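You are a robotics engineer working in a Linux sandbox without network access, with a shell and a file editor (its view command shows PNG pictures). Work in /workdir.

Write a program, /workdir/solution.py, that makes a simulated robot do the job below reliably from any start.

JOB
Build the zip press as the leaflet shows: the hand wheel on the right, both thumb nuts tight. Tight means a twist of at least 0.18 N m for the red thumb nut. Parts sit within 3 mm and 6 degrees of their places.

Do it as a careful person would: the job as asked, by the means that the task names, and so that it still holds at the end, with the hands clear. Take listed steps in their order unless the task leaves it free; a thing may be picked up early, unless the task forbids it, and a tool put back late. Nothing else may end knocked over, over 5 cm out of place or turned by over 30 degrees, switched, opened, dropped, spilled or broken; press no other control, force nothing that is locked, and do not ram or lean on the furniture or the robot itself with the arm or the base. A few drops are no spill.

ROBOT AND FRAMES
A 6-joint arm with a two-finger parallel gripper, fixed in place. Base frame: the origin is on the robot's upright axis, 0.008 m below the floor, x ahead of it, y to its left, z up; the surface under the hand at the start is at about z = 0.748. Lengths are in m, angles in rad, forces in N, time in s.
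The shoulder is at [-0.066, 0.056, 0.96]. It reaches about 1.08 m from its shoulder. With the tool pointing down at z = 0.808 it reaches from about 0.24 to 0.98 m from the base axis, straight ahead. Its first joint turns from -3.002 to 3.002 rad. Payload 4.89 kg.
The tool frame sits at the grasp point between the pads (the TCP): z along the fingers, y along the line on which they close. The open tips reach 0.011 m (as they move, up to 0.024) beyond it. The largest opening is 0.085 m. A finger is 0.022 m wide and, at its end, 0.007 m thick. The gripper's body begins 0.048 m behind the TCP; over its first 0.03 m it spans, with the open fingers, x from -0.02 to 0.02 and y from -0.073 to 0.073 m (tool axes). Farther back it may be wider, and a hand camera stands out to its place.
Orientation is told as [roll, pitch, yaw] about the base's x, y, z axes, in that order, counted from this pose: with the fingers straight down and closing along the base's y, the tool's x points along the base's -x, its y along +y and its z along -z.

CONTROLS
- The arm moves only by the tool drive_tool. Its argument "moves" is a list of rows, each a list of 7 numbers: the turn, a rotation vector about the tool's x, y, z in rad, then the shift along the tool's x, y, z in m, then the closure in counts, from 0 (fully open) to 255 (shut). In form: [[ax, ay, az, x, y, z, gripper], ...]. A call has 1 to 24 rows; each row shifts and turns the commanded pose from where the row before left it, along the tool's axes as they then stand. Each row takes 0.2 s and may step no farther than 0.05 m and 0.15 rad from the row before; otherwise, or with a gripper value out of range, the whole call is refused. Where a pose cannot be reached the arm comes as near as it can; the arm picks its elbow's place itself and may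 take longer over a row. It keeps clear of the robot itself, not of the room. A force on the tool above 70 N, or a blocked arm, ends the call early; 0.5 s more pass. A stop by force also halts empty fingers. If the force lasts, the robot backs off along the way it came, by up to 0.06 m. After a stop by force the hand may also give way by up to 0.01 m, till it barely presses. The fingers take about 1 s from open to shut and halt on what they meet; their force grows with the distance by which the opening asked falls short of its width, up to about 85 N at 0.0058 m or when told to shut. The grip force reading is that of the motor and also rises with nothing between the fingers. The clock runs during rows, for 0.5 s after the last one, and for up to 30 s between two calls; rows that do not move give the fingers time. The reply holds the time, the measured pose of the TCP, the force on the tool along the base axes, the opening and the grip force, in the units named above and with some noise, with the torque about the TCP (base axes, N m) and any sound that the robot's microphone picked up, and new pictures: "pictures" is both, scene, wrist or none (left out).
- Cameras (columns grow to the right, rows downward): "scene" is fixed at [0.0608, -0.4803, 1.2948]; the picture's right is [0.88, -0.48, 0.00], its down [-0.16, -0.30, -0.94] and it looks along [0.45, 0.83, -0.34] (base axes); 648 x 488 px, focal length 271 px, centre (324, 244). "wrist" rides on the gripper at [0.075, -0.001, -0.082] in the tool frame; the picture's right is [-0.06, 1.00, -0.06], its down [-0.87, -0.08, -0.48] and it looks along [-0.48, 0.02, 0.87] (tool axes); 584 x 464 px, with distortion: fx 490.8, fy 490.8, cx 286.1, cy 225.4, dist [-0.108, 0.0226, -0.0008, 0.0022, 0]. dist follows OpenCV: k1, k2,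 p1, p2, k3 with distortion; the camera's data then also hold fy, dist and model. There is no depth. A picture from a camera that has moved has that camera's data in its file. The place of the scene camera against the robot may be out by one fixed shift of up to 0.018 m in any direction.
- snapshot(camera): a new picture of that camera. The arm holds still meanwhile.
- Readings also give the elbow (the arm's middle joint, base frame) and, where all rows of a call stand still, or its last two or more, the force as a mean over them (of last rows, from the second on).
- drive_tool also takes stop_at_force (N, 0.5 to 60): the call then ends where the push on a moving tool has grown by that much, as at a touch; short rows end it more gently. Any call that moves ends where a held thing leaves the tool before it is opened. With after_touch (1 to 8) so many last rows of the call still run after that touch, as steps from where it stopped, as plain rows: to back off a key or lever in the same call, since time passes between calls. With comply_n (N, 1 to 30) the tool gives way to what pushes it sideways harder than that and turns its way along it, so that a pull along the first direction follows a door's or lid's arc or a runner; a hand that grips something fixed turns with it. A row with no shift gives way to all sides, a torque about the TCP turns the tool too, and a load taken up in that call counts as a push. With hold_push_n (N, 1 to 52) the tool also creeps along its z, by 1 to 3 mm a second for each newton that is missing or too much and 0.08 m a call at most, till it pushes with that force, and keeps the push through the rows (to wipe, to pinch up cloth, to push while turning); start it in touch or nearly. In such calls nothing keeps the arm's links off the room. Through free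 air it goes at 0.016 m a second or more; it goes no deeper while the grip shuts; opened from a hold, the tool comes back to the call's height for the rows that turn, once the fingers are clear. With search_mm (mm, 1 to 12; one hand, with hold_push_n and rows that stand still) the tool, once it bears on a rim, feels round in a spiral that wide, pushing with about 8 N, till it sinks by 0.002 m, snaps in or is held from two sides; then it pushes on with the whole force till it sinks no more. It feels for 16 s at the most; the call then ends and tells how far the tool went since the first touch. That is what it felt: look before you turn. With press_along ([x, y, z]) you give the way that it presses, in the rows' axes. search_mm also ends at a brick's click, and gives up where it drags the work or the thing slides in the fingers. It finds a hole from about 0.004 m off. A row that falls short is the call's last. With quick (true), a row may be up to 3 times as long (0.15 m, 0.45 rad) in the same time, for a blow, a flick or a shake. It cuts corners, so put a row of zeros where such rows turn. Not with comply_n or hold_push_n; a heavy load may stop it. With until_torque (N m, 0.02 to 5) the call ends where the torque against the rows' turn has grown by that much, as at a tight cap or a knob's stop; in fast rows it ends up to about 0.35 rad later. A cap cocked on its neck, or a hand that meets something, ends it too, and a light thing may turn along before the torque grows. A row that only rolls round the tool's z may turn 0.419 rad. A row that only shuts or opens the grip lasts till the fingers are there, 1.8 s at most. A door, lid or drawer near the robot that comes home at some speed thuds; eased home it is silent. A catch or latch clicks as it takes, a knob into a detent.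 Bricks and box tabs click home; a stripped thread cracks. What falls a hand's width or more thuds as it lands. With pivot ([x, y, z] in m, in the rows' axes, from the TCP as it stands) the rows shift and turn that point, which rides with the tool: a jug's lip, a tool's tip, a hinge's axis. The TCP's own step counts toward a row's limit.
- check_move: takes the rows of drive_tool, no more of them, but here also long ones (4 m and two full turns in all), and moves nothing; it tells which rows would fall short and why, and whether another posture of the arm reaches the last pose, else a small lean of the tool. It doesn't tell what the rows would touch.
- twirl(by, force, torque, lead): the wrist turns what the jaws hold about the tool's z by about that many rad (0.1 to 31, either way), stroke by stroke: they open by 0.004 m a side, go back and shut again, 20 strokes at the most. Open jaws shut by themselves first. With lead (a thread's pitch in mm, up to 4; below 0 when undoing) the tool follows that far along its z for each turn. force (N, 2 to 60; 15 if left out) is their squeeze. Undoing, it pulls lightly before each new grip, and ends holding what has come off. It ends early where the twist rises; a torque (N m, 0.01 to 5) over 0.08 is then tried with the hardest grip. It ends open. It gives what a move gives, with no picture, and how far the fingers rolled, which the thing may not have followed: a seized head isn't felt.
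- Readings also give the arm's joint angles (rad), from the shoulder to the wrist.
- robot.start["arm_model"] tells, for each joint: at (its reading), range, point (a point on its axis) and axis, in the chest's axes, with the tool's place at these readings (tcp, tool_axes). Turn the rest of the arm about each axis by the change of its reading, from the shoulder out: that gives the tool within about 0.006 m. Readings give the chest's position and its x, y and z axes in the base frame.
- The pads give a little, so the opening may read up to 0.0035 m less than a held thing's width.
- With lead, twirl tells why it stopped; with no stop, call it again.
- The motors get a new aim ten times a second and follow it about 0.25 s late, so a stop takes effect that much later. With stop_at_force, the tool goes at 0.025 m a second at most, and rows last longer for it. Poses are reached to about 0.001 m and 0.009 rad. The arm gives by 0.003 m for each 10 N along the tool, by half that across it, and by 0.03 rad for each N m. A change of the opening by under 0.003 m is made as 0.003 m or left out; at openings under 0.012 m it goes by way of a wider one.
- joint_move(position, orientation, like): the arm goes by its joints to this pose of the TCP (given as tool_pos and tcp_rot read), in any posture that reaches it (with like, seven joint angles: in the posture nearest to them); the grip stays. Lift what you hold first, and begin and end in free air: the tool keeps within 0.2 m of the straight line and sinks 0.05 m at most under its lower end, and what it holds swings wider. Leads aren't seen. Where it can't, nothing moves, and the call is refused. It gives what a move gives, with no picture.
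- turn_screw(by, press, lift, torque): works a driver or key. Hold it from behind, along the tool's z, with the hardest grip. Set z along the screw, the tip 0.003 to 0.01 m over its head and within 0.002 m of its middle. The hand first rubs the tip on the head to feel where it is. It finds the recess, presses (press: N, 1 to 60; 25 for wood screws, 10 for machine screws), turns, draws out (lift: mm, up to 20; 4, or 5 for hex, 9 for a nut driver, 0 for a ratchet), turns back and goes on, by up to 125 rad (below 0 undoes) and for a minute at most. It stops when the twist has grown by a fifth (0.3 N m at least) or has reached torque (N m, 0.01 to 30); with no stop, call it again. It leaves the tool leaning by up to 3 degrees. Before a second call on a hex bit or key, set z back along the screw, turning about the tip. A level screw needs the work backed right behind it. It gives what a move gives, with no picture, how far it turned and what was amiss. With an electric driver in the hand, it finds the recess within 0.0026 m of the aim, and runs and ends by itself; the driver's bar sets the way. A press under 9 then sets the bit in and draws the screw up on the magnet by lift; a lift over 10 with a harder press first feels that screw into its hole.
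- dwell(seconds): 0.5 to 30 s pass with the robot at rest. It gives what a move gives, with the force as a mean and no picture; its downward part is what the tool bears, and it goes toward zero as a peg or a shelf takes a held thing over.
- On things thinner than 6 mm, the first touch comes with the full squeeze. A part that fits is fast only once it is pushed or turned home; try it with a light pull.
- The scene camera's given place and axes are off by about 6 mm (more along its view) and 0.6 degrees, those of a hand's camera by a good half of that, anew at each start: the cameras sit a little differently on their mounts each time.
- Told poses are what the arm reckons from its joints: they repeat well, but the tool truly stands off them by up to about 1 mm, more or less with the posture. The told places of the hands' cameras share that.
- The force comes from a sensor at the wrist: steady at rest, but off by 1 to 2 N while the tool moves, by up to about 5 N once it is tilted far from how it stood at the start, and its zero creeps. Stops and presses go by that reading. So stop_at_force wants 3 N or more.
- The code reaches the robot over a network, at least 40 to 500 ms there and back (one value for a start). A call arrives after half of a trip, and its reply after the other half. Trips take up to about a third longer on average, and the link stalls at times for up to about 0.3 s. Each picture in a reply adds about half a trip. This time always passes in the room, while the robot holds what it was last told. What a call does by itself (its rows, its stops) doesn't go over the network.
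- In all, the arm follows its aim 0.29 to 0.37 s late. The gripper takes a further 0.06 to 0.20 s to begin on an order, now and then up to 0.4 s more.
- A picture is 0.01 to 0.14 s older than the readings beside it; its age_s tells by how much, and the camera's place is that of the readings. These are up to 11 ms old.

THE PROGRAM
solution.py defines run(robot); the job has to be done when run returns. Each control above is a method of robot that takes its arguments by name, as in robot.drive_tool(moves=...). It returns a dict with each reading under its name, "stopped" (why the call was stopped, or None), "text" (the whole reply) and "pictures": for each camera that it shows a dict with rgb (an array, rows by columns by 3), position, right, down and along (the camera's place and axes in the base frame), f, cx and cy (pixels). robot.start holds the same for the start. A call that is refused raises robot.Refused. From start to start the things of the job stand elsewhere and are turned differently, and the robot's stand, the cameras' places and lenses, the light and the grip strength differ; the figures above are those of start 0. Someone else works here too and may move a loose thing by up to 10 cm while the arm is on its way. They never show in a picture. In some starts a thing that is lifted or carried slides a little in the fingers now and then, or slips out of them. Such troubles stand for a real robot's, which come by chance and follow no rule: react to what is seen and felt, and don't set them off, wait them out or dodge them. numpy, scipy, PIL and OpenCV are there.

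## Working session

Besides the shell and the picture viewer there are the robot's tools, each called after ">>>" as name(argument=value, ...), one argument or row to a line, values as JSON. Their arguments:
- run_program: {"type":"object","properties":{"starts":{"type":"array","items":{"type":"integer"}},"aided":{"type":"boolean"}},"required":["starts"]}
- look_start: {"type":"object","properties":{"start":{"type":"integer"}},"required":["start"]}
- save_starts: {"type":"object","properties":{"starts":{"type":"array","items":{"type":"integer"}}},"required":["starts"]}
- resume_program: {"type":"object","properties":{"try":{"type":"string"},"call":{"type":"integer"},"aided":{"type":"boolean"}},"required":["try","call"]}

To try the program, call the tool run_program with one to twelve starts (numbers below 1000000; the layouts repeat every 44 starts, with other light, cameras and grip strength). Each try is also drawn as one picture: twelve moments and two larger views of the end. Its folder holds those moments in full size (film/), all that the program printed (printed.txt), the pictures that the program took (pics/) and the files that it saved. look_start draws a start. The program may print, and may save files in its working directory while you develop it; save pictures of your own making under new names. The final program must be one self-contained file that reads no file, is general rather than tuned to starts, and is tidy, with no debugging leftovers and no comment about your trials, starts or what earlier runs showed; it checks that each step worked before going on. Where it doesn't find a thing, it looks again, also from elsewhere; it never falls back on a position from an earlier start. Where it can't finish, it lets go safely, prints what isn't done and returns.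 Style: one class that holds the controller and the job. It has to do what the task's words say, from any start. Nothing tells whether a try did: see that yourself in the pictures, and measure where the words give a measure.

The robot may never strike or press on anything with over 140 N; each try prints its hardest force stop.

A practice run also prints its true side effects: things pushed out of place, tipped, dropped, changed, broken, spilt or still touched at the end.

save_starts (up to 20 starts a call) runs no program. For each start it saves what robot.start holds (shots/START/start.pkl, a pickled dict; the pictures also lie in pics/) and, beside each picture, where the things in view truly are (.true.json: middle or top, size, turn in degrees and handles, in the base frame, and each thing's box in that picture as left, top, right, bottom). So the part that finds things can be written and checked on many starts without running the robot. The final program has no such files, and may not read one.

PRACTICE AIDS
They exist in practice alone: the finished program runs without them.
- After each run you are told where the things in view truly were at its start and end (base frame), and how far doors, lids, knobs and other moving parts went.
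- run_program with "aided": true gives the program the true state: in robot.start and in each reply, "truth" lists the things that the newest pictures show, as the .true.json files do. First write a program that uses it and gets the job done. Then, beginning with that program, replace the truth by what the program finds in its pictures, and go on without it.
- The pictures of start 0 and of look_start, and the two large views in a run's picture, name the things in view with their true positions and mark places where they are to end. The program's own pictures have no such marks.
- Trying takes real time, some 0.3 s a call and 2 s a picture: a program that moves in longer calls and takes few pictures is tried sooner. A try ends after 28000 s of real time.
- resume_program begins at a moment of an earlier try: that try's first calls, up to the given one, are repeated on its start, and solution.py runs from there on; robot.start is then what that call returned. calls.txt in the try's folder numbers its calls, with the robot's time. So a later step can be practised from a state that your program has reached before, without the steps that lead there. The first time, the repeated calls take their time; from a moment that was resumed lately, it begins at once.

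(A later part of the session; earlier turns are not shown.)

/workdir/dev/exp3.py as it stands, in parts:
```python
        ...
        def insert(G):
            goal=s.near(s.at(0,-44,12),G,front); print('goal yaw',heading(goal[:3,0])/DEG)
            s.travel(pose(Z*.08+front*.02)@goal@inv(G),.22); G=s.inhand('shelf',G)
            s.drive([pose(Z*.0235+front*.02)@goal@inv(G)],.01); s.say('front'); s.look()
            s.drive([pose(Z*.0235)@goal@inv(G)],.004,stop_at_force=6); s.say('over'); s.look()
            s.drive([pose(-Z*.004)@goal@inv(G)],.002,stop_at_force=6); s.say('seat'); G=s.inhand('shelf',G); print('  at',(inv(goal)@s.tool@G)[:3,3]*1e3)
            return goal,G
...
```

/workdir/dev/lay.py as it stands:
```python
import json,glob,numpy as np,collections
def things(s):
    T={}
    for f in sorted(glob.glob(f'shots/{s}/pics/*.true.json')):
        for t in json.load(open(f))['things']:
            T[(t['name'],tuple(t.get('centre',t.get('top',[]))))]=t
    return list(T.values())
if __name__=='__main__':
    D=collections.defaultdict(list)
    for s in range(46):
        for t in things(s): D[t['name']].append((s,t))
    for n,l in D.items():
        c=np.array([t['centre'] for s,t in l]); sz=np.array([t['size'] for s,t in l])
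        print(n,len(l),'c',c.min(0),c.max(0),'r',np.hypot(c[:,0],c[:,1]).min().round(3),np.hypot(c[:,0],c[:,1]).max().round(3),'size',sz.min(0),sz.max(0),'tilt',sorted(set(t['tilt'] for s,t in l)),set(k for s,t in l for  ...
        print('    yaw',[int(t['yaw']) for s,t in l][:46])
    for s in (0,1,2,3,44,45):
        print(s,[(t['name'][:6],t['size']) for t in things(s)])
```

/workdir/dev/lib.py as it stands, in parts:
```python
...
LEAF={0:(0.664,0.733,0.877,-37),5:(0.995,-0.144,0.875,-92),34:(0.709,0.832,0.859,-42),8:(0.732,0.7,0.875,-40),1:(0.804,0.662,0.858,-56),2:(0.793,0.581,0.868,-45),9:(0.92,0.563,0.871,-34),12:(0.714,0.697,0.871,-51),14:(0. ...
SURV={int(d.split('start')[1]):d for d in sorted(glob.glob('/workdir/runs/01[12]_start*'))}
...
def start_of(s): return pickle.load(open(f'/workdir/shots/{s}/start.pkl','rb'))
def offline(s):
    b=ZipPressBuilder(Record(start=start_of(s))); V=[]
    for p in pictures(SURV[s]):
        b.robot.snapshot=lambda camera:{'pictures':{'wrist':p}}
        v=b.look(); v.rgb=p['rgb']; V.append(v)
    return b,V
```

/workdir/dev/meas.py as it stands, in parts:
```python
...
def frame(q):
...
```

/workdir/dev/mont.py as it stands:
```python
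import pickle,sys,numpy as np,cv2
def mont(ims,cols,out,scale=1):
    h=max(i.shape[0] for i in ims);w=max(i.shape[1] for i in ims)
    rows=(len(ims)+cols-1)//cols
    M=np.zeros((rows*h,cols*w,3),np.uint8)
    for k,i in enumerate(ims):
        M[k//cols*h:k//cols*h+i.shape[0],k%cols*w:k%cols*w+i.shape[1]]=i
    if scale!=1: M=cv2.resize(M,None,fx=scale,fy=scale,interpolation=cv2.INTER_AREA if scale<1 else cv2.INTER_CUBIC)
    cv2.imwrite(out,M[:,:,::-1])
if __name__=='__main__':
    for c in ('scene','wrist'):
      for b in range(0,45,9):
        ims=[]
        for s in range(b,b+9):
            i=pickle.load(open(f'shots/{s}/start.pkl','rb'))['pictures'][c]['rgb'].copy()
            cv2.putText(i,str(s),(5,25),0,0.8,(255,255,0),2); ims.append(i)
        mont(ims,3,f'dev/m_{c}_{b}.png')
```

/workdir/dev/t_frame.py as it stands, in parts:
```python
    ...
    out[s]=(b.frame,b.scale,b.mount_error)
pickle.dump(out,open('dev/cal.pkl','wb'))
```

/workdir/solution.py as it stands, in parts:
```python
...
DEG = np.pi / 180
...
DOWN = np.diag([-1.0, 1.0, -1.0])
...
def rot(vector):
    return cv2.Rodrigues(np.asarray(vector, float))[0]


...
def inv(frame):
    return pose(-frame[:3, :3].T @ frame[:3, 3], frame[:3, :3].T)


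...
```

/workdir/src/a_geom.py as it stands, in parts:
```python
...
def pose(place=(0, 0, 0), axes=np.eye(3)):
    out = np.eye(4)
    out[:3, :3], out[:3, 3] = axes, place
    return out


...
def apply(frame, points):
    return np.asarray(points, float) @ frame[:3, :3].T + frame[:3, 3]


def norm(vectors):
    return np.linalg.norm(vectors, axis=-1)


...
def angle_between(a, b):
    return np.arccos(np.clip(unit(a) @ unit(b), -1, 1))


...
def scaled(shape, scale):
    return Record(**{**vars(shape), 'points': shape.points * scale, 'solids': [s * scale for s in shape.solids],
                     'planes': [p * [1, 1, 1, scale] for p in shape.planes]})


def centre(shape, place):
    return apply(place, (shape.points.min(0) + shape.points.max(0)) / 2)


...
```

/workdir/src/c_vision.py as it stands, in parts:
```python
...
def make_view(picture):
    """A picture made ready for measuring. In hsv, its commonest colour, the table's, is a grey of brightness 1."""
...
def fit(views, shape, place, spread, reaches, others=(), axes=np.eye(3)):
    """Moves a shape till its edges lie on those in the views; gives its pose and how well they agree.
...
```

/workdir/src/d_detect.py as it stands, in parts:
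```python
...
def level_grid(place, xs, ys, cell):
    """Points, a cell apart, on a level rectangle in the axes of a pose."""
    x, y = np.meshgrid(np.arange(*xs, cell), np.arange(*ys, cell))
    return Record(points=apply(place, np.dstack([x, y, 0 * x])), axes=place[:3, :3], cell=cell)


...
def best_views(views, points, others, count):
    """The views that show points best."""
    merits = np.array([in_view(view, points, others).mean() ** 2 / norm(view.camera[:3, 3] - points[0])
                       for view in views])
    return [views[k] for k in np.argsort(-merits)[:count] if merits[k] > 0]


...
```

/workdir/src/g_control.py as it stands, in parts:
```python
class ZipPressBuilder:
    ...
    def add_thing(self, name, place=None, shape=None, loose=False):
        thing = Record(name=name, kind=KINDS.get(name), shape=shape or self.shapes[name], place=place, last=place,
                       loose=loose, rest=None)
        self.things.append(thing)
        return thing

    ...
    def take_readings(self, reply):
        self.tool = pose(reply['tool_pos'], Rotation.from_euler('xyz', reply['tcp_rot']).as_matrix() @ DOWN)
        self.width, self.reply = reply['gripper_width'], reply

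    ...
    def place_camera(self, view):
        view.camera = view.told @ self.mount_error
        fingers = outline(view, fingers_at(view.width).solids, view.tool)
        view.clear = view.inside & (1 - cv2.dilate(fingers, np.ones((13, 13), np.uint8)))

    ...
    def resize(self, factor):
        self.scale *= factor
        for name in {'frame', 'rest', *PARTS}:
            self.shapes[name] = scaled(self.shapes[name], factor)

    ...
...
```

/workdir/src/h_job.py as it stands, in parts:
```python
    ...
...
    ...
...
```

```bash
            grid = level_grid(pose(np.r_[spot[:2], self.table]), (-0.35, 0.35), (-0.35, 0.35), 0.003)
            for poses in islice(candidates([view] if view else [], kind, shape, [np.eye(4)], grid), 2):
                poses += [place @ pose(-0.04 * Y, rot(Z * np.pi)) for place in poses]
                place, match = max((fit([view], shape, place, [0.02, 0.02, 0.02, 0, 0, 0.2], (12, 9, 6, 4, 3))
                                    for place in poses), key=lambda result: result[1])
                if match > 0.48 and in_view(view, apply(place, shape.points)).mean() > 0.7:
                    eye = view.camera[:3, 3]
                    factor = (eye[2] - self.table) / (eye[2] - place[2, 3])
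                    self.frame = pose(eye + factor * (place[:3, 3] - eye), place[:3, :3])
                    self.resize(factor)
                    return view
        raise RuntimeError('the press frame is nowhere to be seen')

    def calibrate(self, views):
        """Fits the frame's pose and size together with the wrist camera's true seat."""
        stiffness = np.diag(1 / np.r_[[0.005] * 3, [0.01] * 3, [1] * 3, 1e-7, 1e-7, 1, 1] ** 2)
        total = np.zeros(13)
        for reach in (12, 12, 9, 9, 6, 6, 4, 4, 3, 3, 2, 2, 2):
            normal, side = stiffness.copy(), -stiffness @ total
            for terms in measure(views, self.shapes['frame'], self.frame, reach):
                slopes = np.c_[terms.by_camera, terms.by_pose]
                normal += slopes.T @ (slopes * terms.weight[:, None])
                side += slopes.T @ (terms.weight * terms.offset)
            step = np.linalg.solve(normal, side)
            total += step
            self.mount_error, self.frame = self.mount_error @ nudge(step[:6]), self.frame @ nudge(step[6:12])
            self.resize(1 + step[12])
            for view in views:
                self.place_camera(view)
        if agreement(measure(views, self.shapes['frame'], self.frame, 2)) < 0.45:
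            raise RuntimeError("the pictures of the frame don't agree")
        self.table = self.frame[2, 3]

    def overview(self, turn=0):
        """Pictures of the whole work area from high up."""
        spots = [apply(self.frame, (x, y, 0)) for k, x in enumerate((-0.36, -0.12, 0.12, 0.36))
                 for y in (0.23, 0.03, -0.17)[::(-1) ** k]]
        if norm(spots[-1] - self.tool[:3, 3]) < norm(spots[0] - self.tool[:3, 3]):
            spots.reverse()
        return [view for spot in spots
                if (view := self.look_at(spot, 0.55, 80, heading(spot - self.arm.base) + turn * DEG))]

    def find_fixtures(self, views):
        """Enters the frame, the leaflet and any big coloured thing, such as a carton, as what to keep clear of."""
        self.things = []
        self.add_thing('frame', self.frame)
        grid, fits = level_grid(self.frame, WORK_X, (0.06, WORK_Y[1]), 0.003), [(None, 0, None)]
        for poses in islice(candidates(views, KINDS['leaflet'], self.shapes['leaflet'], [np.eye(4)], grid), 3):
            for size in np.arange(0.9, 1.12, 0.03):
                shape = scaled(self.shapes['leaflet'], size)
                shown = best_views(views, apply(poses[0], shape.points), (), 4)
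                fits.append((*fit(shown, shape, poses[0], [0.03, 0.03, 0, 0, 0, 0.05], (16, 8, 4, 2)), shape))
        place, match, shape = max(fits, key=lambda result: result[1])
        if match > 0.35:
            self.add_thing('leaflet', place, shape)
        for area in coloured_areas(views, level_grid(self.frame, WORK_X, WORK_Y, 0.004), STRONG_COLOUR, 0.09):
            if norm(area - self.frame[:3, 3]).min() > 0.03:
                corners = (area[ConvexHull(area[:, :2]).vertices] - area.mean(0)) / MM
                solid = np.vstack([corners + shift for shift in box((-10, 10), (-10, 10), (0, 220))])
                self.add_thing('carton', pose(area.mean(0)), make_shape([solid], 15))

    def survey(self):
        """Calibrates the camera on the frame and finds all that stands around it."""
        self.things, self.frame, self.mount_error = [], None, np.eye(4)
        views = [self.find_frame()] + self.overview()
        self.calibrate(views)
        self.find_fixtures(views)
        back = heading(self.frame[:3, 1])
        close = [self.look_at(apply(self.frame, (x, y, 0.05)), 0.26, dip, back + way * DEG)
                 for x, y, way, dip in ((0, 0.03, -90, 60), (0, -0.02, 0, 90), (0.05, 0.02, 0, 50),
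                                        (-0.02, -0.04, 75, 60), (0, -0.02, 150, 70))]
        self.calibrate(views + [view for view in close if view])
        self.things[0].place = self.frame
        for name in (*PARTS, 'tumbler'):
            self.find(self.add_thing(name, loose=True), views, level_grid(self.frame, WORK_X, WORK_Y, 0.002), 1)

    def grid_about(self, point, radius):
        return level_grid(pose(np.r_[point[:2], self.table]), (-radius, radius), (-radius, radius), 0.002)

    def stances(self, thing):
        """The ways in which a thing can lie, the usual one first."""
        on_rest = [pose(Z * AXLE_ON_REST * MM * self.scale)] if thing.name in ('silver', 'orange') else []
        return on_rest + [standing(thing.shape, up) for up in thing.kind.ups]

    def match(self, thing, views, guesses, spread=(0.005, 0.005, 0, 0, 0, 0.2)):
        """The pose, near one of the guesses, in which the views show a thing best, and how well they do."""
        screens = self.screens(centre(thing.shape, guesses[0]), thing)
        views = best_views(views, inner_points(thing.shape.solids, guesses[0]), screens, 3)
        spread = np.multiply(spread, [1] * 5 + [thing.kind.turns < 3 or len(guesses) > 1])
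        place, match = max((fit(views, thing.shape, guess, spread, (6, 4, 2), screens) for guess in guesses),
                           key=lambda result: result[1])
        points = inner_points(thing.shape.solids[thing.kind.tinted], place)
        return place, match * min(1, colour_share(views, thing.kind.colour, points, screens) / 0.6)

    def find(self, thing, views, grid, stances=None):
        """Seeks a thing on a grid, in so many of its stances, and enters its place; tells whether it is there."""
        thing.place = None
        spots = candidates(views, thing.kind, thing.shape, self.stances(thing)[:stances], grid)
        free = ([guess for guess in guesses if self.is_vacant(thing, guess)] for guesses in islice(spots, 40))
        for guesses in islice(filter(None, free), 5):
            place, match = self.match(thing, views, guesses)
            if match > 0.46 and self.is_vacant(thing, place):
                thing.place = thing.last = place
                rest = pose(-Z * AXLE_ON_REST * MM * self.scale) @ place
                if thing.name in ('silver', 'orange') and abs(rest[2, 3] - self.table) < MM:
                    thing.rest = thing.rest or self.add_thing('rest')
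                    thing.rest.place = rest
                return True
        return False

    def is_vacant(self, thing, place):
        """Whether a thing could lie at a pose without being inside another."""
        points = inner_points(thing.shape.solids, place)
        return all(np.mean(distance(other.shape, apply(inv(other.place), points)) < 0) < 0.1
                   for other in self.around(points[0], 0.2, thing, thing.rest))

    def seek(self, thing):
        """Looks for a thing that has gone: from three sides where it was last, then over the whole table."""
        thing.place = None
        if thing.last is not None:
            spot = np.r_[centre(thing.shape, thing.last)[:2], self.table]
            outward = heading(spot - self.arm.base)
            views = [self.look_at(spot, 0.4, dip, outward + turn * DEG) for turn, dip in ((-70, 70), (0, 90), (70, 70))]
            if self.find(thing, [view for view in views if view], self.grid_about(spot, 0.22)):
                return True
        grid = level_grid(self.frame, WORK_X, WORK_Y, 0.0025)
        return any(self.find(thing, self.overview(turn), grid) for turn in (0, 60))

    def check_others(self, view, part):
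        """Seeks the loose things that a view should show and doesn't."""
        for thing in self.around(part.place[:3, 3], 0.15, part):
            points = inner_points(thing.shape.solids, thing.place)
            if thing.loose and in_view(view, points, self.screens(points[0], thing)).all():
                if self.match(thing, [view], [thing.place])[1] < 0.3:
                    self.seek(thing)

    def locate(self, part, way=None):
        """Measures a loose part from close by; if it has gone, seeks it first."""
        for _ in range(3):
            if part.place is None and not self.seek(part):
                break
            points = inner_points(part.shape.solids, part.place)
            view = self.look_at(points, 0.25, 70, way, self.screens(points[0], part))
            if view is None:
                return
            if self.find(part, [view], self.grid_about(points.mean(0), 0.13)):
                if norm(inner_points(part.shape.solids, part.place).mean(0) - points.mean(0)) < 0.03:
                    self.check_others(view, part)
                    return
        raise RuntimeError(f'the {part.kind.label} is nowhere to be seen')
E
cat > src/h_job.py <<'E'

    # ------------------------------------------------------------ planning

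    def grasps(self, part):
        """Yields the ways to take a part where it lies, the plainest first."""
        kind, options = part.kind, []
        for turn, pinch in product(range(kind.turns), kind.pinches):
            place = part.place @ turned(Z * 2 * np.pi * turn / kind.turns)
            if abs(place[2, :3] @ pinch.axis) < 0.2:
                options += [(pinch.cost + abs(tilt) / 12 + abs(lean) / 5 + rank + 0.7 * (play < 0.01),
                             place, pinch, side, tilt, lean, depth, play)
                            for side, tilt, lean, (rank, depth), play in product(
                                SIDES, (0, 10, -10, 20, -20, 28, -28, 35, -35, 45, -45, 55, -55),
                                {0, kind.lean, -kind.lean}, enumerate(pinch.depths), (0.012, 0.006))]
        for cost, place, pinch, side, tilt, lean, depth, play in sorted(options, key=lambda option: option[0]):
            width, across = pinch.width * self.scale, side * place[:3, :3] @ pinch.axis
            along = rot(across * tilt * DEG) @ unit(across * across[2] - Z)
            pads = pose(apply(place, pinch.middle * self.scale), np.c_[np.cross(across, along), across, along])
            back = pose(Z * (depth * self.scale - tip_reach(width)))
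            yield Record(cost=cost, tool=pads @ turned(X * lean * DEG) @ back, hold=inv(pads @ back) @ place,
                         width=width, opening=min(width + play, FULL_OPENING))

    def room_to_take(self, part, grasp):
        """The least clearance while the hand comes to a part, shuts and lifts it."""
        way = [grasp.tool @ pose(-Z * back) for back in np.linspace(0, APPROACH, 4)]
        room = 1
        for tool, width in [(tool, grasp.opening) for tool in way] + [(grasp.tool, grasp.width)]:
            room = min(room, self.room(tool, width, part))
            if room < MM:
                return room
        fouls = (room_between(fingers_at(grasp.width + 3 * MM), tool, part.shape, part.place, MM) < 0 for tool in way)
        caught = (self.room_for(part.shape, tool @ grasp.hold, MM, part) < -MM for tool in way[1:])
        return -1 if any(fouls) or any(caught) else room

    def can_put(self, part, hold, width, target):
        """Whether the hand, holding a part so, can bring it to a target and let go of it there."""
        tool = target.place @ inv(hold)
        if angle_between(tool[:3, 2], -Z) > target.tilt:
            return False
        leaving = [(tool @ pose(-Z * back), width + 8 * MM) for back in (0, APPROACH / 2, APPROACH)]
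        coming = [(pose(shift) @ tool, width) for shift in (*target.way, (0, 0, 0))]
        return all(self.room(there, min(opening, FULL_OPENING), part) > 0.5 * MM for there, opening in leaving + coming)

    def plan(self, part, targets):
        """The best grasp that takes a part to one of the targets, or None. Targets are in order of preference."""
        best = None
        for grasp in self.grasps(part):
            if best and grasp.cost + targets[0].cost >= best.cost:
                break
            along = grasp.hold[2, :3]
            usable = [target for target in targets if -target.place[2, :3] @ along > np.cos(target.tilt)]
            joints = joints_for(self.arm, grasp.tool) if usable else None
            if joints is None:
                continue
            grasp.cost += 0.15 * abs(joints[5]) + 2 * self.distrust(grasp.tool, grasp.tool @ pose(-Z * APPROACH))
            if best and grasp.cost + usable[0].cost >= best.cost:
                continue
            room = self.room_to_take(part, grasp)
            if room < MM:
                continue
            grasp.target = next((t for t in usable if self.can_put(part, grasp.hold, grasp.width, t)), None)
            if grasp.target:
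                tool = grasp.target.place @ inv(grasp.hold)
                grasp.cost += (grasp.target.cost + max(0, 6 - room / MM) ** 2 / 8 + self.distrust(tool)
                               + 0.15 * abs(joints_for(self.arm, tool)[5]))
                if best is None or grasp.cost < best.cost:
                    best = grasp
        return best

    def parking(self, part):
        """Targets on free spots of the table within easy reach: upright if that can be, else nearer to it."""
        spots = [apply(self.frame, (x, y, 0)) for x in np.arange(-0.35, 0.36, 0.035)
                 for y in np.arange(-0.27, 0.15, 0.035)]
        spots = np.array([spot for spot in spots if 0.42 < norm((spot - self.arm.base)[:2]) < 0.8])
        others = np.vstack([apply(thing.place, thing.shape.points[::5])[:, :2]
                            for thing in self.around(self.frame[:3, 3], 1, part)])
        free = norm(spots[:, None, :2] - others).min(1) - norm(np.ptp(part.shape.points, axis=0)) / 2
        costs = 30 * np.maximum(0.08 - free, 0) + 2 * norm(spots - self.frame[:3, 3])
        targets = []
        for _ in range(3):
            k = costs.argmin()
            for up, angle in product(part.kind.ups, np.arange(8) * np.pi / 4):
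                place = turned(Z * angle) @ standing(part.shape, up)
                place = pose(spots[k] - centre(part.shape, place) * [1, 1, 0]) @ place
                if free[k] > 0.02:
                    targets.append(Record(place=place, way=[Z * 0.04], tilt=STEEPEST_TILT, force=5, final=False,
                                          cost=costs[k] + 10 * angle_between(place[:3, 2], Z)))
            costs[norm(spots - spots[k]) < 0.1] = np.inf
        return sorted(targets, key=lambda target: target.cost)

    # ------------------------------------------------------------ handling

    def measure_hold(self, width):
        """Checks that the held part is still between the fingers, and measures how it sits there."""
        part = self.held
        if self.width < max(width - 4 * MM, width / 2):
            part.last, self.held = self.tool @ self.hold, None
            raise RuntimeError(f"the {part.kind.label} isn't in the fingers")
        view = self.look()
        view.clear, fingers = view.inside, [(fingers_at(self.width), view.tool)]
        spread, results = [0.003, 0.0005, 0.003, 0.01, 0.1, 0.01], []
        for x, z, turn in ((0, 0, 0), (0, 4, 0), (4, 0, 0), (-4, 0, 0), (0, 8, 0), (0, 2, 10), (0, 2, -10)):
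            guess = view.tool @ pose((x * MM, 0, z * MM), rot(Y * turn * DEG)) @ self.hold
            results.append(fit([view], part.shape, guess, spread, (14, 9, 6, 4, 2), fingers, view.tool[:3, :3]))
        place, match = max(results, key=lambda result: result[1])
        if match < 0.35 or self.width > width + 3 * MM:
            raise RuntimeError(f'the {part.kind.label} sits badly in the fingers')
        self.hold = inv(view.tool) @ place

    def pick(self, part, grasp):
        """Takes a part and lifts it clear."""
        self.closure = closure_for(grasp.opening)
        self.travel(grasp.tool @ pose(-Z * APPROACH))
        view = self.look()
        if in_view(view, inner_points(part.shape.solids, part.place), self.screens(part.place[:3, 3], part)).mean() > 0.4:
            place, match = self.match(part, [view], [part.place], (0.002, 0.002, 0, 0, 0, 0.02))
            if match < 0.3:
                raise RuntimeError(f'the {part.kind.label} is no longer where it was')
            grasp.tool, part.place = place @ inv(part.place) @ grasp.tool, place
        self.move([grasp.tool], 0.005, stop_at_force=6)
        self.set_jaws(0)
        self.held, self.hold, part.place = part, grasp.hold, None
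        try:
            self.measure_hold(grasp.width)
        except RuntimeError:
            self.bad_poses.append(grasp.tool)
            self.let_go(part, grasp.opening)
            raise
        self.move([grasp.tool @ pose(-Z * APPROACH)], 0.005, stop_at_force=20)

    def let_go(self, part, opening):
        """Opens the fingers a little and draws them back from a part."""
        part.place = part.last = self.tool @ self.hold
        self.held = None
        self.set_jaws(min(opening, FULL_OPENING))
        self.move([self.aim @ pose(-Z * APPROACH)], 0.012)

    def lower(self, part, width, target):
        """Brings the held part along a target's way till it bears on something; tells whether that is its seat."""
        slack = (STUD_TOP - POST_TOP - BRIDGE_TOP + BRIDGE_UNDER) * MM if target.final and part.name == 'nut' else 0
        self.travel(pose(target.way[0]) @ target.place @ inv(self.hold))
        for x, y in ((0, 0), (0, 0), (1, 1), (-1, -1), (1, -1), (-1, 1)):
            self.measure_hold(width)
            if not self.can_put(part, self.hold, width, target) or (slack and abs(self.hold[0, 3]) > 1.5 * MM):
                raise RuntimeError(f'the {part.kind.label} has shifted too far in the fingers')
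            tool = pose(self.frame[:3, :3] @ (x * MM, y * MM, 0)) @ target.place @ inv(self.hold)
            way = [pose(shift) @ tool for shift in target.way]
            self.move(way[:1], 0.01)
            if self.drive(way[1:] or way, 0.005, stop_at_force=target.force):
                self.drive([pose(-Z * 4 * MM) @ tool], 0.003 if target.force > 8 else 0.0015,
                           stop_at_force=target.force)
                if (self.tool @ self.hold)[2, 3] - target.place[2, 3] < (slack + 0.5 * MM if slack else 1.5 * MM):
                    return
            self.move([there for there in way[::-1] if there[2, 3] > self.aim[2, 3] + MM] or way[:1], 0.01)
        self.bad_poses.append(target.place @ inv(self.hold))
        raise RuntimeError(f"the {part.kind.label} doesn't go down into its place")

    def screw_on(self, nut, target):
        """Turns the held nut down its stud till it is tight, and then tries it once more."""
        rolled, stops, grip = 0, 0, self.hold[2, 3]
        height = (self.tool @ self.hold)[2, 3] - target.place[2, 3]
        self.held, nut.place, nut.last = None, target.place, target.place
        for _ in range(8):
            self.take_readings(self.robot.twirl(by=31, force=15, torque=TIGHTENING_TORQUE, lead=PITCH / MM))
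            self.reset_aim()
            self.closure = closure_for(self.width)
            rolled += abs(self.reply.get('fingers rolled', 0))
            left = height - PITCH * rolled / (2 * np.pi)
            stops = stops + 1 if 'rose to the torque' in self.reply['text'] else 0
            if stops == 2 or left < -5 * PITCH:
                break
            upright = rot(Z * heading(-self.tool[:3, 0])) @ DOWN
            self.move([pose(target.place[:3, 3] + Z * (grip + max(left - PITCH, 0)), upright)], 0.002, stop_at_force=8)
        self.move([pose(Z * APPROACH) @ self.aim], 0.012)
        if stops < 2:
            raise RuntimeError("the thumb nut doesn't come tight")

    def put(self, part, width, target):
        self.lower(part, width, target)
        if target.final and part.name == 'nut':
            self.screw_on(part, target)
        else:
            self.let_go(part, width + 8 * MM)
            part.place = part.last = target.place

    def sits(self, part, target):
        """Looks whether a part is in its place on the press."""
        points = inner_points(part.shape.solids, target.place)
        screens, views = self.screens(points[0], part), []
        for turn in (0, 60, -60):
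            view = self.look_at(points, 0.22, 65, heading(-self.tool[:3, 0]) + turn * DEG, screens)
            views += [view] if view else []
            place, match = self.match(part, views, [target.place], (0.0005, 0.0005, 0.003, 0, 0, 0))
            if match > 0.4 and gap(place, target.place)[0] < 2 * MM:
                return True
        return False

    def recover(self):
        """Gets the hand empty and clear after something went wrong."""
        part = self.held
        if part and self.width < 1.5 * MM:
            part.last, self.held = self.tool @ self.hold, None
        self.drive([self.raised(self.aim, 0.13)], 0.005, stop_at_force=25)
        if self.held:
            self.set_aside(part)

    def set_aside(self, part):
        """Puts the held part down on a free spot, by feel."""
        for target in self.parking(part):
            tool = target.place @ inv(self.hold)
            if self.can_put(part, self.hold, self.width, target) and (route := self.route(pose(Z * 0.06) @ tool)):
                self.move(route)
                self.drive([pose(-Z * 0.01) @ tool], 0.003, stop_at_force=target.force)
                self.let_go(part, self.width + 0.012)
                return
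        raise RuntimeError(f'there is no free spot for the {part.kind.label}')

    # ------------------------------------------------------------ the job

    def leaflet_steps(self):
        """The parts' places in the leaflet's order, each with the way that leads into it and the push it may take."""
        def step(name, where, place, way, force):
            return Record(name=name, label=f'{where} {KINDS[name].label}'.strip(), tilt=KINDS[name].tilt, force=force,
                          place=self.frame @ pose(np.array(place) * MM * self.scale), final=True, cost=0,
                          way=[self.frame[:3, :3] @ (0, y, z) * MM * self.scale for y, z in way])

        job, sides = [], (('left', -1), ('right', 1))
        for level, foot, roller in (('lower', PLATE_TOP, 'silver'), ('upper', PLATE_TOP + BLOCK_HEIGHT, 'orange')):
            rise = POST_TOP - foot
            job += [step('block', f'{level} {word}', (POST_X * side, 0, foot), [(0, rise + 22), (0, rise + 3)], 12)
                    for word, side in sides]
            job.append(step(roller, '', (0, 0, foot + AXLE_IN_BLOCK), [(0, rise + 18), (0, 15)], 12))
        seat = POST_TOP - BRIDGE_UNDER
        job.append(step('bridge', '', (0, 0, seat), [(0, 40), (0, 18)], 12))
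        job += [step('nut', word, (POST_X * side, -POST_Y * side, seat + BRIDGE_TOP), [(0, 25), (0, 10)], 6)
                for word, side in sides]
        return job + [step('shelf', '', (0, PIN_Y, PLATE_TOP), [(-20, 90), (-20, 23.5), (0, 23.5)], 6)]

    def next_move(self, target):
        """The part to move next on the way to a step, and the targets to plan for."""
        loose = [thing for thing in self.things if thing.loose and thing.name in PARTS]
        parts = [part for part in loose if part.name == target.name]
        if all(part.place is None for part in parts):
            self.locate(parts[0])
        parts = sorted((part for part in parts if part.place is not None),
                       key=lambda part: norm(part.place[:3, 3] - self.frame[:3, 3]))
        loose = [other for other in loose if other.place is not None]
        for other in loose:
            if other.name != target.name and any(
                    room_between(parts[0].shape, pose(shift) @ target.place, other.shape, other.place, 0.01) < 3 * MM
                    for shift in (*target.way, (0, 0, 0))):
                return other, self.parking(other)
        options = [(part, [target]) for part in parts] + [(part, None) for part in parts]
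        options += [(other, None) for other in sorted(loose, key=lambda other: gap(other.place, parts[0].place)[0])
                    if gap(other.place, parts[0].place)[0] < 0.15]
        for part, targets in options:
            targets = targets or self.parking(part)
            if targets and self.plan(part, targets):
                return part, targets
        self.locate(parts[0])
        raise RuntimeError(f"the {parts[0].kind.label} can't be taken where it lies")

    def advance(self, target):
        """Makes one move toward a step; tells whether the step is then done."""
        part, targets = self.next_move(target)
        grasp = self.plan(part, targets)
        self.locate(part, heading(-grasp.tool[:3, 0]) if grasp else None)
        grasp = self.plan(part, targets)
        if grasp is None:
            return False
        self.pick(part, grasp)
        self.put(part, grasp.width, grasp.target)
        if grasp.target.final:
            if not self.sits(part, target):
                raise RuntimeError(f"the {part.kind.label} isn't seen in its place")
            part.loose = False
        return grasp.target.final

    def persist(self, label, action, tries):
        """Repeats an action till it reports success, getting clear after each mishap."""
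        troubled = False
        for _ in range(tries):
            try:
                if troubled:
                    self.recover()
                troubled = False
                if action():
                    return True
            except (RuntimeError, self.robot.Refused) as trouble:
                print(f'{label}: {trouble}')
                troubled = True
        return False

    def withdraw(self):
        self.recover()
        self.closure = 0
        return self.drive([self.raised(self.aim, 0.25)], 0.03)

    def build(self):
        if not self.persist('survey', self.survey, 3):
            print('Not done: the work could not be surveyed, so no part is fitted.')
            return
        job = self.leaflet_steps()
        while job and self.persist(job[0].label, lambda: self.advance(job[0]), 12):
            job.pop(0)
        self.persist('withdrawing', self.withdraw, 3)
        print('Not done: ' + ', '.join(step.label for step in job) if job else 'The zip press is built.')


def run(robot):
    ZipPressBuilder(robot).build()
E
python3 - <<'E'
p='/workdir/src/f_kinds.py'; s=open(p).read()
s+='PITCH, TIGHTENING_TORQUE = 1 * MM, 0.3\n'; open(p,'w').write(s)
p='/workdir/src/g_control.py'; s=open(p).read()
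s=s.replace("level_grid(self.frame, WORK_X, WORK_Y, 0.002), 1)\n","level_grid(self.frame, WORK_X, WORK_Y, 0.002), 1)\n        return True\n"); open(p,'w').write(s)
E
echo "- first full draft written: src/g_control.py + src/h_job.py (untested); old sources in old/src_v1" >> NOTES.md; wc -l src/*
```

```text
  162 src/a_geom.py
  108 src/b_shapes.py
  184 src/c_vision.py
  115 src/d_detect.py
   45 src/e_arm.py
   61 src/f_kinds.py
  348 src/g_control.py
  311 src/h_job.py
 1334 total
```

```bash
cd /workdir && cat > dev/t_world.py <<'E'
import sys; sys.path.insert(0,'dev')
from lib import *
import time
C=pickle.load(open('dev/cal.pkl','rb')); os.makedirs('dev/worlds',exist_ok=True)
NAME=dict(block='blue',silver='silver',orange='orange',bridge='yellow',nut='red',shelf='white',tumbler='tumbler')
for s in (map(int,sys.argv[1:]) if sys.argv[1:] else sorted(SURV)):
    b,V=offline(s); b.frame,k,b.mount_error=C[s]; b.resize(k); b.table=b.frame[2,3]; V=V[:13]; T=things(s)
    for v in V: b.place_camera(v)
    t=time.time(); b.find_fixtures(V); t1=time.time()
    for name in (*PARTS,'tumbler'): b.find(b.add_thing(name,loose=True),V,level_grid(b.frame,WORK_X,WORK_Y,.002),1)
    line=''
    for th in b.things:
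        line+=' '+th.name[:4]
        if th.place is None: line+=':NONE'
        elif th.name in NAME: line+=':%.0f'%min([norm(centre(th.shape,th.place)[:2]-t_['centre'][:2])*1e3 for t_ in T if t_['name'].startswith(NAME[th.name])]+[999])
        elif th.name=='carton': q=apply(inv(b.frame)@th.place,th.shape.points); line+=str(q.min(0)[:2])
        elif th.name=='leaflet' and s in LEAF: line+=str((apply(inv(th.place),LEAF[s][:3])*1e3).round())
    print(s,line,round(t1-t),round(time.time()-t1))
    pickle.dump(dict(frame=b.frame,scale=k,things=[(t.name,t.place,t.shape if t.name in('carton','leaflet') else None) for t in b.things]),open(f'dev/worlds/{s}.pkl','wb'))
E
(python3 dev/t_world.py 0 1 2 5 7 8 9 12 > /tmp/o1 2>&1 &  python3 dev/t_world.py 14 15 17 19 20 27 34 36 > /tmp/o2 2>&1; wait); cat /tmp/o1 /tmp/o2
cat > dev/t_plan.py <<'E'
import sys; sys.path.insert(0,'dev')
from lib import *
import time
class Fake:
    Refused=KeyError
    def __init__(s,st): s.start=st; s.T=pose(st['tool_pos'],Rotation.from_euler('xyz',st['tcp_rot']).as_matrix()@DOWN); s.w=.085; s.t=0; s.hw=0
    def rep(s,**k): return {'tool_pos':s.T[:3,3].copy(),'tcp_rot':Rotation.from_matrix(s.T[:3,:3]@DOWN).as_euler('xyz'),'gripper_width':s.w,'stopped':None,'text':'',**k}
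    def drive_tool(s,moves,**k):
        for m in moves:
            assert norm(np.array(m[:3]))<.15 and norm(np.array(m[3:6]))<.05
            s.T=s.T@pose(m[3:6],rot(m[:3])); s.t+=.2
        s.t+=.7; s.w=.085*(1-m[6]/255) if m[6]<255 else s.hw; return s.rep()
    def twirl(s,**k): s.w=.037; return s.rep(text='rose to the torque')
class P(ZipPressBuilder):
    log=''
    def look(s):
        v=make_view(s.robot.start['pictures']['wrist']) if not hasattr(s,'v') else s.v; s.v=v; v.told=s.tool@s.told_mount; v.tool=s.tool; v.width=s.width; s.place_camera(v); return v
    def match(s,thing,views,g,spread=None): return g[0],.8
    def find(s,thing,*a): return True
    def measure_hold(s,w): pass
    def look_at(s,*a,**k):
        v=super().look_at(*a,**k)
        if v is None: s.log+=' NOVIEW'
        return v
    def pick(s,part,g):
        s.robot.hw=g.width; s.log+=f" {part.name[:3]}{'' if g.target.final else '>PARK'}({angle_between(g.tool[:3,2],-Z)/DEG:.0f},{g.cost:.1f},{s.room_to_take(part,g)*1e3:.0f})"; super().pick(part,g)
def world(s,cls=P):
    W=pickle.load(open(f'dev/worlds/{s}.pkl','rb')); b=cls(Fake(start_of(s))); b.frame=W['frame']; b.table=b.frame[2,3]; b.resize(W['scale'])
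    for n,p,sh in W['things']: b.add_thing(n,p,sh,n in PARTS)
    b.survey=lambda:True; return b
if __name__=='__main__':
  for s in map(int,sys.argv[1:]):
    b=world(s); t=time.time(); b.build(); print(s,b.log,'sim',round(b.robot.t),'cpu',round(time.time()-t),flush=True)
E
timeout 300 python3 -m cProfile -s cumtime dev/t_plan.py 0 | head -50 | cut -c1-220
```

```text
Traceback (most recent call last):
  File "/workdir/dev/t_world.py", line 2, in <module>
    from lib import *
  File "/workdir/dev/lib.py", line 6, in <module>
    for f in sorted(glob.glob('/workdir/src/*.py')): exec(compile(open(f).read(),f,'exec'))
                                                          ~~~~~~~^^^^^^^^^^^^^^^^^^^^^^^^^
  File "/workdir/src/h_job.py", line 4
    def grasps(self, part):
IndentationError: unexpected indent
Traceback (most recent call last):
  File "/workdir/dev/t_world.py", line 2, in <module>
    from lib import *
  File "/workdir/dev/lib.py", line 6, in <module>
    for f in sorted(glob.glob('/workdir/src/*.py')): exec(compile(open(f).read(),f,'exec'))
                                                          ~~~~~~~^^^^^^^^^^^^^^^^^^^^^^^^^
  File "/workdir/src/h_job.py", line 4
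    def grasps(self, part):
IndentationError: unexpected indent
         512665 function calls (498016 primitive calls) in 0.356 seconds

   Ordered by: cumulative time

   ncalls  tottime  percall  cumtime  percall filename:lineno(function)
       56    0.002    0.000    0.910    0.016 __init__.py:1(<module>)
    386/1    0.003    0.000    0.357    0.357 {built-in method builtins.exec}
        1    0.000    0.000    0.357    0.357 t_plan.py:1(<module>)
    471/1    0.002    0.000    0.357    0.357 <frozen importlib._bootstrap>:1349(_find_and_load)
    470/1    0.001    0.000    0.357    0.357 <frozen importlib._bootstrap>:1304(_find_and_load_unlocked)
    450/1    0.001    0.000    0.356    0.356 <frozen importlib._bootstrap>:911(_load_unlocked)
    365/1    0.001    0.000    0.356    0.356 <frozen importlib._bootstrap_external>:1017(exec_module)
   1108/3    0.006    0.000    0.356    0.119 <frozen importlib._bootstrap>:480(_call_with_frames_removed)
        1    0.000    0.000    0.355    0.355 lib.py:1(<module>)
   453/44    0.000    0.000    0.263    0.006 {built-in method builtins.__import__}
        1    0.000    0.000    0.253    0.253 a_geom.py:1(<module>)
    64/26    0.000    0.000    0.205    0.008 <frozen importlib._bootstrap_external>:1323(exec_module)
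    64/26    0.009    0.000    0.205    0.008 {built-in method _imp.exec_dynamic}
   339/87    0.001    0.000    0.195    0.002 <frozen importlib._bootstrap>:1398(_handle_fromlist)
        1    0.000    0.000    0.125    0.125 _kdtree.py:1(<module>)
        2    0.000    0.000    0.114    0.057 _base.py:1(<module>)
        1    0.000    0.000    0.111    0.111 _sputils.py:1(<module>)
        1    0.000    0.000    0.110    0.110 _util.py:1(<module>)
        1    0.000    0.000    0.109    0.109 _array_api.py:1(<module>)
6157/5532    0.002    0.000    0.091    0.000 {built-in method builtins.hasattr}
        9    0.000    0.000    0.089    0.010 __init__.py:707(__getattr__)
        1    0.000    0.000    0.081    0.081 mont.py:1(<module>)
      102    0.000    0.000    0.057    0.001 _docscrape.py:579(__init__)
      365    0.002    0.000    0.051    0.000 <frozen importlib._bootstrap_external>:1090(get_code)
      102    0.000    0.000    0.050    0.000 _docscrape.py:140(__init__)
        1    0.000    0.000    0.045    0.045 f2py2e.py:1(<module>)
       68    0.000    0.000    0.042    0.001 _util.py:1202(decorator)
  450/441    0.001    0.000    0.040    0.000 <frozen importlib._bootstrap>:806(module_from_spec)
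      102    0.001    0.000    0.038    0.000 _docscrape.py:388(_parse)
        1    0.000    0.000    0.036    0.036 capi_maps.py:1(<module>)
     1068    0.001    0.000    0.036    0.000 __init__.py:330(_compile)
      252    0.000    0.000    0.034    0.000 __init__.py:287(compile)
    64/61    0.000    0.000    0.034    0.001 <frozen importlib._bootstrap_external>:1315(create_module)
        1    0.000    0.000    0.034    0.034 _geometric_slerp.py:1(<module>)
    64/61    0.032    0.000    0.034    0.001 {built-in method _imp.create_dynamic}
      110    0.000    0.000    0.034    0.000 _compiler.py:743(compile)
        1    0.000    0.000    0.034    0.034 distance.py:1(<module>)
      363    0.002    0.000    0.032    0.000 <frozen importlib._bootstrap_external>:779(_compile_bytecode)
      363    0.030    0.000    0.030    0.000 {built-in method marshal.loads}
        2    0.000    0.000    0.030    0.015 __config__.py:1(<module>)
        1    0.000    0.000    0.029    0.029 crackfortran.py:1(<module>)
      468    0.002    0.000    0.025    0.000 <frozen importlib._bootstrap>:1240(_find_spec)
  585/547    0.006    0.000    0.023    0.000 {built-in method builtins.__build_class__}
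        1    0.000    0.000    0.022    0.022 _arraypad_impl.py:1(<module>)
        1    0.000    0.000    0.021    0.021 _index_tricks_impl.py:1(<module>)
```

```bash
cd /workdir && python3 - <<'E'
p='dev/lib.py'; s=open(p).read()
s=s.replace("for f in sorted(glob.glob('/workdir/src/*.py')): exec(compile(open(f).read(),f,'exec'))","_src=''.join(open(f).read() for f in sorted(glob.glob('/workdir/src/*.py'))); open('/tmp/all.py','w').write(_src); exec(compile(_src,'/tmp/all.py','exec')); cv2.setNumThreads(1)")
open(p,'w').write(s)
E
(python3 dev/t_world.py 0 1 2 5 7 8 9 12 > /tmp/o1 2>&1 &  python3 dev/t_world.py 14 15 17 19 20 27 34 36 > /tmp/o2 2>&1; wait); cat /tmp/o1 /tmp/o2
timeout 300 python3 -m cProfile -s cumtime dev/t_plan.py 0 2>&1| grep -v frozen | head -36 | cut -c1-220
```

```text
0  fram leaf[  4.  92. 129.] cart[0.314 0.226] brid:1 oran:1 rest silv:1 rest shel:1 bloc:1 bloc:1 bloc:1 bloc:1 nut:1 nut:1 tumb:2 1 14
1  fram leaf[  3.  89. 127.] cart[0.298 0.17 ] brid:1 oran:1 rest silv:1 rest shel:1 bloc:1 bloc:1 bloc:1 bloc:1 nut:155 nut:2 tumb:1 1 14
2  fram leaf[ -1.  87. 123.] cart[0.286 0.194] brid:1 oran:1 rest silv:0 rest shel:3 bloc:1 bloc:0 bloc:2 bloc:1 nut:0 nut:1 tumb:999 1 14
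5  fram leaf[ -5.  92. 129.] cart[0.286 0.214] brid:0 oran:1 rest silv:0 rest shel:1 bloc:0 bloc:0 bloc:0 bloc:0 nut:1 nut:0 tumb:NONE 1 14
7  fram leaf cart[0.326 0.226] brid:1 oran:1 rest silv:1 rest shel:1 bloc:1 bloc:1 bloc:1 bloc:1 nut:1 nut:1 tumb:1 1 14
8  fram leaf[  5. 101. 142.] cart[0.334 0.23 ] brid:1 oran:1 rest silv:0 rest shel:1 bloc:0 bloc:1 bloc:0 bloc:0 nut:0 nut:0 tumb:999 1 13
9  fram leaf[-31.  88. 125.] cart[0.318 0.21 ] brid:1 oran:0 rest silv:1 rest shel:1 bloc:0 bloc:1 bloc:1 bloc:1 nut:0 nut:1 tumb:0 1 13
12  fram leaf[ -0.  86. 123.] cart[0.318 0.202] brid:1 oran:0 rest silv:1 rest shel:1 bloc:0 bloc:1 bloc:0 bloc:1 nut:1 nut:1 tumb:999 1 13
14  fram leaf[  1.  99. 140.] cart[0.302 0.198] brid:0 oran:0 rest silv:0 rest shel:1 bloc:1 bloc:0 bloc:0 bloc:0 nut:1 nut:1 tumb:999 1 13
15  fram leaf[ -0.  87. 124.] cart[0.322 0.226] brid:1 oran:1 rest silv:1 rest shel:1 bloc:1 bloc:2 bloc:0 bloc:1 nut:1 nut:0 tumb:999 1 14
17  fram leaf[ -6.  98. 137.] cart[0.394 0.202] brid:0 oran:1 rest silv:0 rest shel:0 bloc:0 bloc:1 bloc:1 bloc:0 nut:0 nut:289 tumb:1 2 14
19  fram leaf[  1.  93. 132.] cart[0.29  0.162] brid:1 oran:2 rest silv:0 rest shel:1 bloc:1 bloc:1 bloc:0 bloc:1 nut:1 nut:0 tumb:999 1 13
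20  fram leaf[ -4.  91. 128.] cart[0.346 0.174] brid:0 oran:0 rest silv:1 rest shel:0 bloc:1 bloc:1 bloc:1 bloc:1 nut:1 nut:1 tumb:999 1 13
27  fram leaf[ 13.  90. 127.] cart[0.31  0.206] brid:1 oran:0 rest silv:1 rest shel:1 bloc:0 bloc:1 bloc:0 bloc:1 nut:1 nut:1 tumb:1 1 14
34  fram leaf[  4.  88. 125.] cart[0.29  0.206] brid:0 oran:0 rest silv:1 rest shel:0 bloc:1 bloc:0 bloc:0 bloc:1 nut:1 nut:1 tumb:0 1 13
36  fram leaf[  1.  92. 130.] cart[0.266 0.198] brid:1 oran:1 rest silv:0 rest shel:2 bloc:1 bloc:0 bloc:1 bloc:1 nut:1 nut:1 tumb:1 1 13
The zip press is built.
0  blo(10,1.0,10) blo(10,1.0,7) bri>PARK(0,0.9,7) sil(0,0.4,10) blo(0,0.1,10) blo(0,0.1,10) ora(0,0.4,10) bri(0,0.2,10) nut(0,0.2,10) nut(0,0.2,10) she(0,0.2,10) sim 299 cpu 13
         10883900 function calls (10853860 primitive calls) in 13.623 seconds

   Ordered by: cumulative time

   ncalls  tottime  percall  cumtime  percall filename:lineno(function)
    381/1    0.003    0.000   13.624   13.624 {built-in method builtins.exec}
        1    0.000    0.000   13.624   13.624 t_plan.py:1(<module>)
        1    0.000    0.000   13.084   13.084 all.py:1322(build)
       12    0.000    0.000   13.084    1.090 all.py:1302(persist)
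       11    0.000    0.000   13.082    1.189 all.py:1327(<lambda>)
       11    0.001    0.000   13.082    1.189 all.py:1286(advance)
       32    0.017    0.001    9.712    0.303 all.py:1067(plan)
     3634    0.079    0.000    9.511    0.003 all.py:719(room)
     8359    0.114    0.000    7.275    0.001 all.py:711(room_for)
      332    0.013    0.000    6.514    0.020 all.py:1046(room_to_take)
      416    0.001    0.000    4.068    0.010 {built-in method builtins.all}
    12016    0.718    0.000    3.853    0.000 all.py:701(around)
    23967    0.851    0.000    3.570    0.000 all.py:155(room_between)
       11    0.001    0.000    3.329    0.303 all.py:1262(next_move)
      324    0.008    0.000    3.256    0.010 all.py:1058(can_put)
     1783    0.005    0.000    3.223    0.002 all.py:1065(<genexpr>)
  392/391    0.001    0.000    3.098    0.008 {built-in method builtins.next}
      525    0.002    0.000    3.097    0.006 all.py:1084(<genexpr>)
   991908    3.022    0.000    3.022    0.000 {method 'reduce' of 'numpy.ufunc' objects}
       21    0.001    0.000    2.080    0.099 t_plan.py:21(look_at)
       21    0.024    0.001    2.079    0.099 all.py:839(look_at)
   263591    0.802    0.000    1.557    0.000 all.py:42(inv)
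   228100    0.161    0.000    1.482    0.000 all.py:50(norm)
   228100    0.641    0.000    1.297    0.000 _linalg.py:2623(norm)
192062/176702    0.076    0.000    1.272    0.000 {built-in method builtins.any}
       10    0.000    0.000    1.263    0.126 all.py:1209(sits)
       43    0.002    0.000    1.171    0.027 all.py:791(route)
     1364    0.025    0.000    1.155    0.001 all.py:342(in_sight)
    18608    0.513    0.000    1.087    0.000 all.py:109(distance)
```

```bash
cd /workdir && python3 - <<'E'
p='src/g_control.py'; s=open(p).read()
s=s.replace('''            for size in np.arange(0.9, 1.12, 0.03):
                shape = scaled(self.shapes['leaflet'], size)
                shown = best_views(views, apply(poses[0], shape.points), (), 4)
                fits.append((*fit(shown, shape, poses[0], [0.03, 0.03, 0, 0, 0, 0.05], (16, 8, 4, 2)), shape))
''','''            shown = best_views(views, apply(poses[0], self.shapes['leaflet'].points), (), 6)
            for size, shift in product(np.arange(0.9, 1.12, 0.02), (-0.02, 0, 0.02)):
                shape, guess = scaled(self.shapes['leaflet'], size), poses[0] @ pose(X * shift)
                fits.append((*fit(shown, shape, guess, [0.03, 0.03, 0, 0, 0, 0.05], (12, 5, 2)), shape))
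''').replace("[np.eye(4)], grid), 3):\n            shown","[np.eye(4)], grid), 2):\n            shown")
open(p,'w').write(s)
E
(python3 dev/t_world.py 9 27 > /tmp/o3 2>&1; python3 dev/t_plan.py 1 2 5 7 8 9 12 > /tmp/o1 2>&1 &  python3 dev/t_plan.py 14 15 17 19 20 27 34 36 > /tmp/o2 2>&1; wait); cat /tmp/o3 /tmp/o1 /tmp/o2 | grep -v "is built" | cut -c1-400 | uniq -c
```

```text
      1 9  fram leaf[  2.  88. 125.] cart[0.318 0.21 ] brid:1 oran:0 rest silv:1 rest shel:1 bloc:0 bloc:1 bloc:1 bloc:1 nut:0 nut:1 tumb:0 3 14
      1 27  fram leaf[  5.  90. 127.] cart[0.31  0.206] brid:1 oran:0 rest silv:1 rest shel:1 bloc:0 bloc:1 bloc:0 bloc:1 nut:1 nut:1 tumb:1 3 14
      1 1  blo(0,1.2,10) blo(0,1.1,10) sil(0,0.4,10) blo(0,0.2,10) blo(0,0.2,10) ora(0,0.3,10) bri(0,0.3,10) nut(0,0.2,10) nut(0,0.2,10) she(0,0.1,10) sim 284 cpu 10
      1 2  blo(10,1.0,10) blo(10,1.0,10) sil(0,0.3,10) blo(0,0.1,10) blo(0,0.2,10) ora(0,0.4,10) bri(0,0.4,10) nut(0,0.2,10) nut(0,0.2,10) she(0,0.3,10) sim 277 cpu 10
      1 5  blo(10,1.0,10) blo(10,1.0,10) sil(0,0.2,10) blo(0,0.1,10) blo(0,0.3,10) ora(0,0.4,10) bri(0,1.1,10) nut(0,0.2,10) nut(0,0.2,10) she(0,0.1,10) sim 272 cpu 9
      1 7  blo(5,2.1,6) blo(10,1.1,10) sil(0,0.2,10) blo(0,0.2,10) blo(0,0.1,10) ora(0,0.4,10) bri(0,0.4,10) nut(0,0.2,10) nut(0,0.2,10) she(0,0.3,10) sim 280 cpu 13
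      1 8  blo(10,1.0,10) blo(10,1.1,10) sil(0,0.3,10) blo(0,0.2,10) blo>PARK(20,2.8,6) blo(0,0.2,10) ora(0,0.4,10) bri(0,0.4,10) nut(0,0.2,10) nut(0,0.2,10) she(0,0.1,10) sim 308 cpu 11
      1 9  blo(10,1.3,5) blo(10,1.0,10) sil(0,0.3,10) blo(0,0.2,10) blo(0,0.1,10) ora(0,0.4,10) bri(0,1.2,9) nut(0,0.2,10) nut(0,0.2,10) she(0,0.2,10) sim 283 cpu 9
      1 12  blo(0,1.2,7) blo(10,1.0,10) sil(0,0.4,10) blo(0,0.2,10) blo(0,0.2,10) ora(0,0.4,10) bri(0,0.4,10) nut(0,0.2,10) nut>PARK(10,1.5,5) nut(0,0.2,10) she(0,0.2,10) sim 304 cpu 12
      1 14  blo(0,0.2,10) blo(0,0.2,10) sil(0,0.4,10) blo(0,0.3,10) blo>PARK(10,1.9,10) blo(0,0.2,10) ora(0,0.4,10) bri(0,0.4,10) nut(0,0.2,8) nut(0,0.2,10) she(0,0.1,10) sim 309 cpu 10
      1 15  blo(0,0.1,10) blo(0,0.3,10) sil(0,0.3,10) blo(0,0.2,10) blo(0,0.2,10) ora(0,0.4,10) bri(0,1.8,7) nut(0,0.3,10) nut(0,0.2,10) she(0,0.1,10) sim 281 cpu 10
      1 17  blo(10,1.1,10) blo(10,1.1,10) sil(0,0.2,10) blo(0,0.3,10) blo(0,0.1,10) ora(0,0.3,10) bri(10,2.0,6) nut(0,0.2,10) nut>PARK(20,3.3,10) nut(0,0.2,10) she(0,0.2,10) sim 297 cpu 27
      1 19  blo(10,1.0,5) blo(10,1.4,5) sil(0,0.3,10) blo(0,0.1,10) blo(0,0.1,10) ora(0,0.3,10) bri(5,1.4,10) nut(0,0.2,9) nut(0,0.2,10) she(0,0.1,10) sim 271 cpu 11
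      1 20  blo(0,0.1,10) blo(0,0.1,10) sil(0,0.3,10) blo(0,0.1,10) blo(0,0.1,10) ora(0,0.4,10) bri(0,1.2,7) nut(0,0.2,10) nut(0,0.2,10) she(0,0.2,10) sim 262 cpu 8
      1 27  blo(10,0.9,10) blo(10,1.0,10) sil(0,0.3,10) blo(0,0.1,10) blo>PARK(35,3.7,10) blo(0,0.3,10) ora(0,0.4,10) bri(0,0.2,10) nut(0,0.2,10) nut>PARK(20,3.2,10) nut(0,0.2,10) she(0,0.2,10) sim 332 cpu 15
      1 34  blo(0,0.4,4) blo(0,0.2,8) bri>PARK(0,0.8,10) sil(0,0.4,10) blo(0,0.1,10) blo(0,0.2,10) ora(0,0.4,10) bri(0,0.4,10) nut>PARK(20,3.2,10) nut(0,0.2,10) nut>PARK(28,3.9,10) nut(0,0.2,10) she(0,0.1,10) sim 353 cpu 17
      1 36  blo(21,3.0,6) blo(10,1.1,10) sil(0,0.3,10) blo(0,0.2,9) blo(0,0.1,10) ora(0,0.4,10) bri(0,0.3,10) nut(5,1.3,10) nut>PARK(20,3.2,10) nut(0,0.2,10) she(0,0.2,10) sim 316 cpu 20
```

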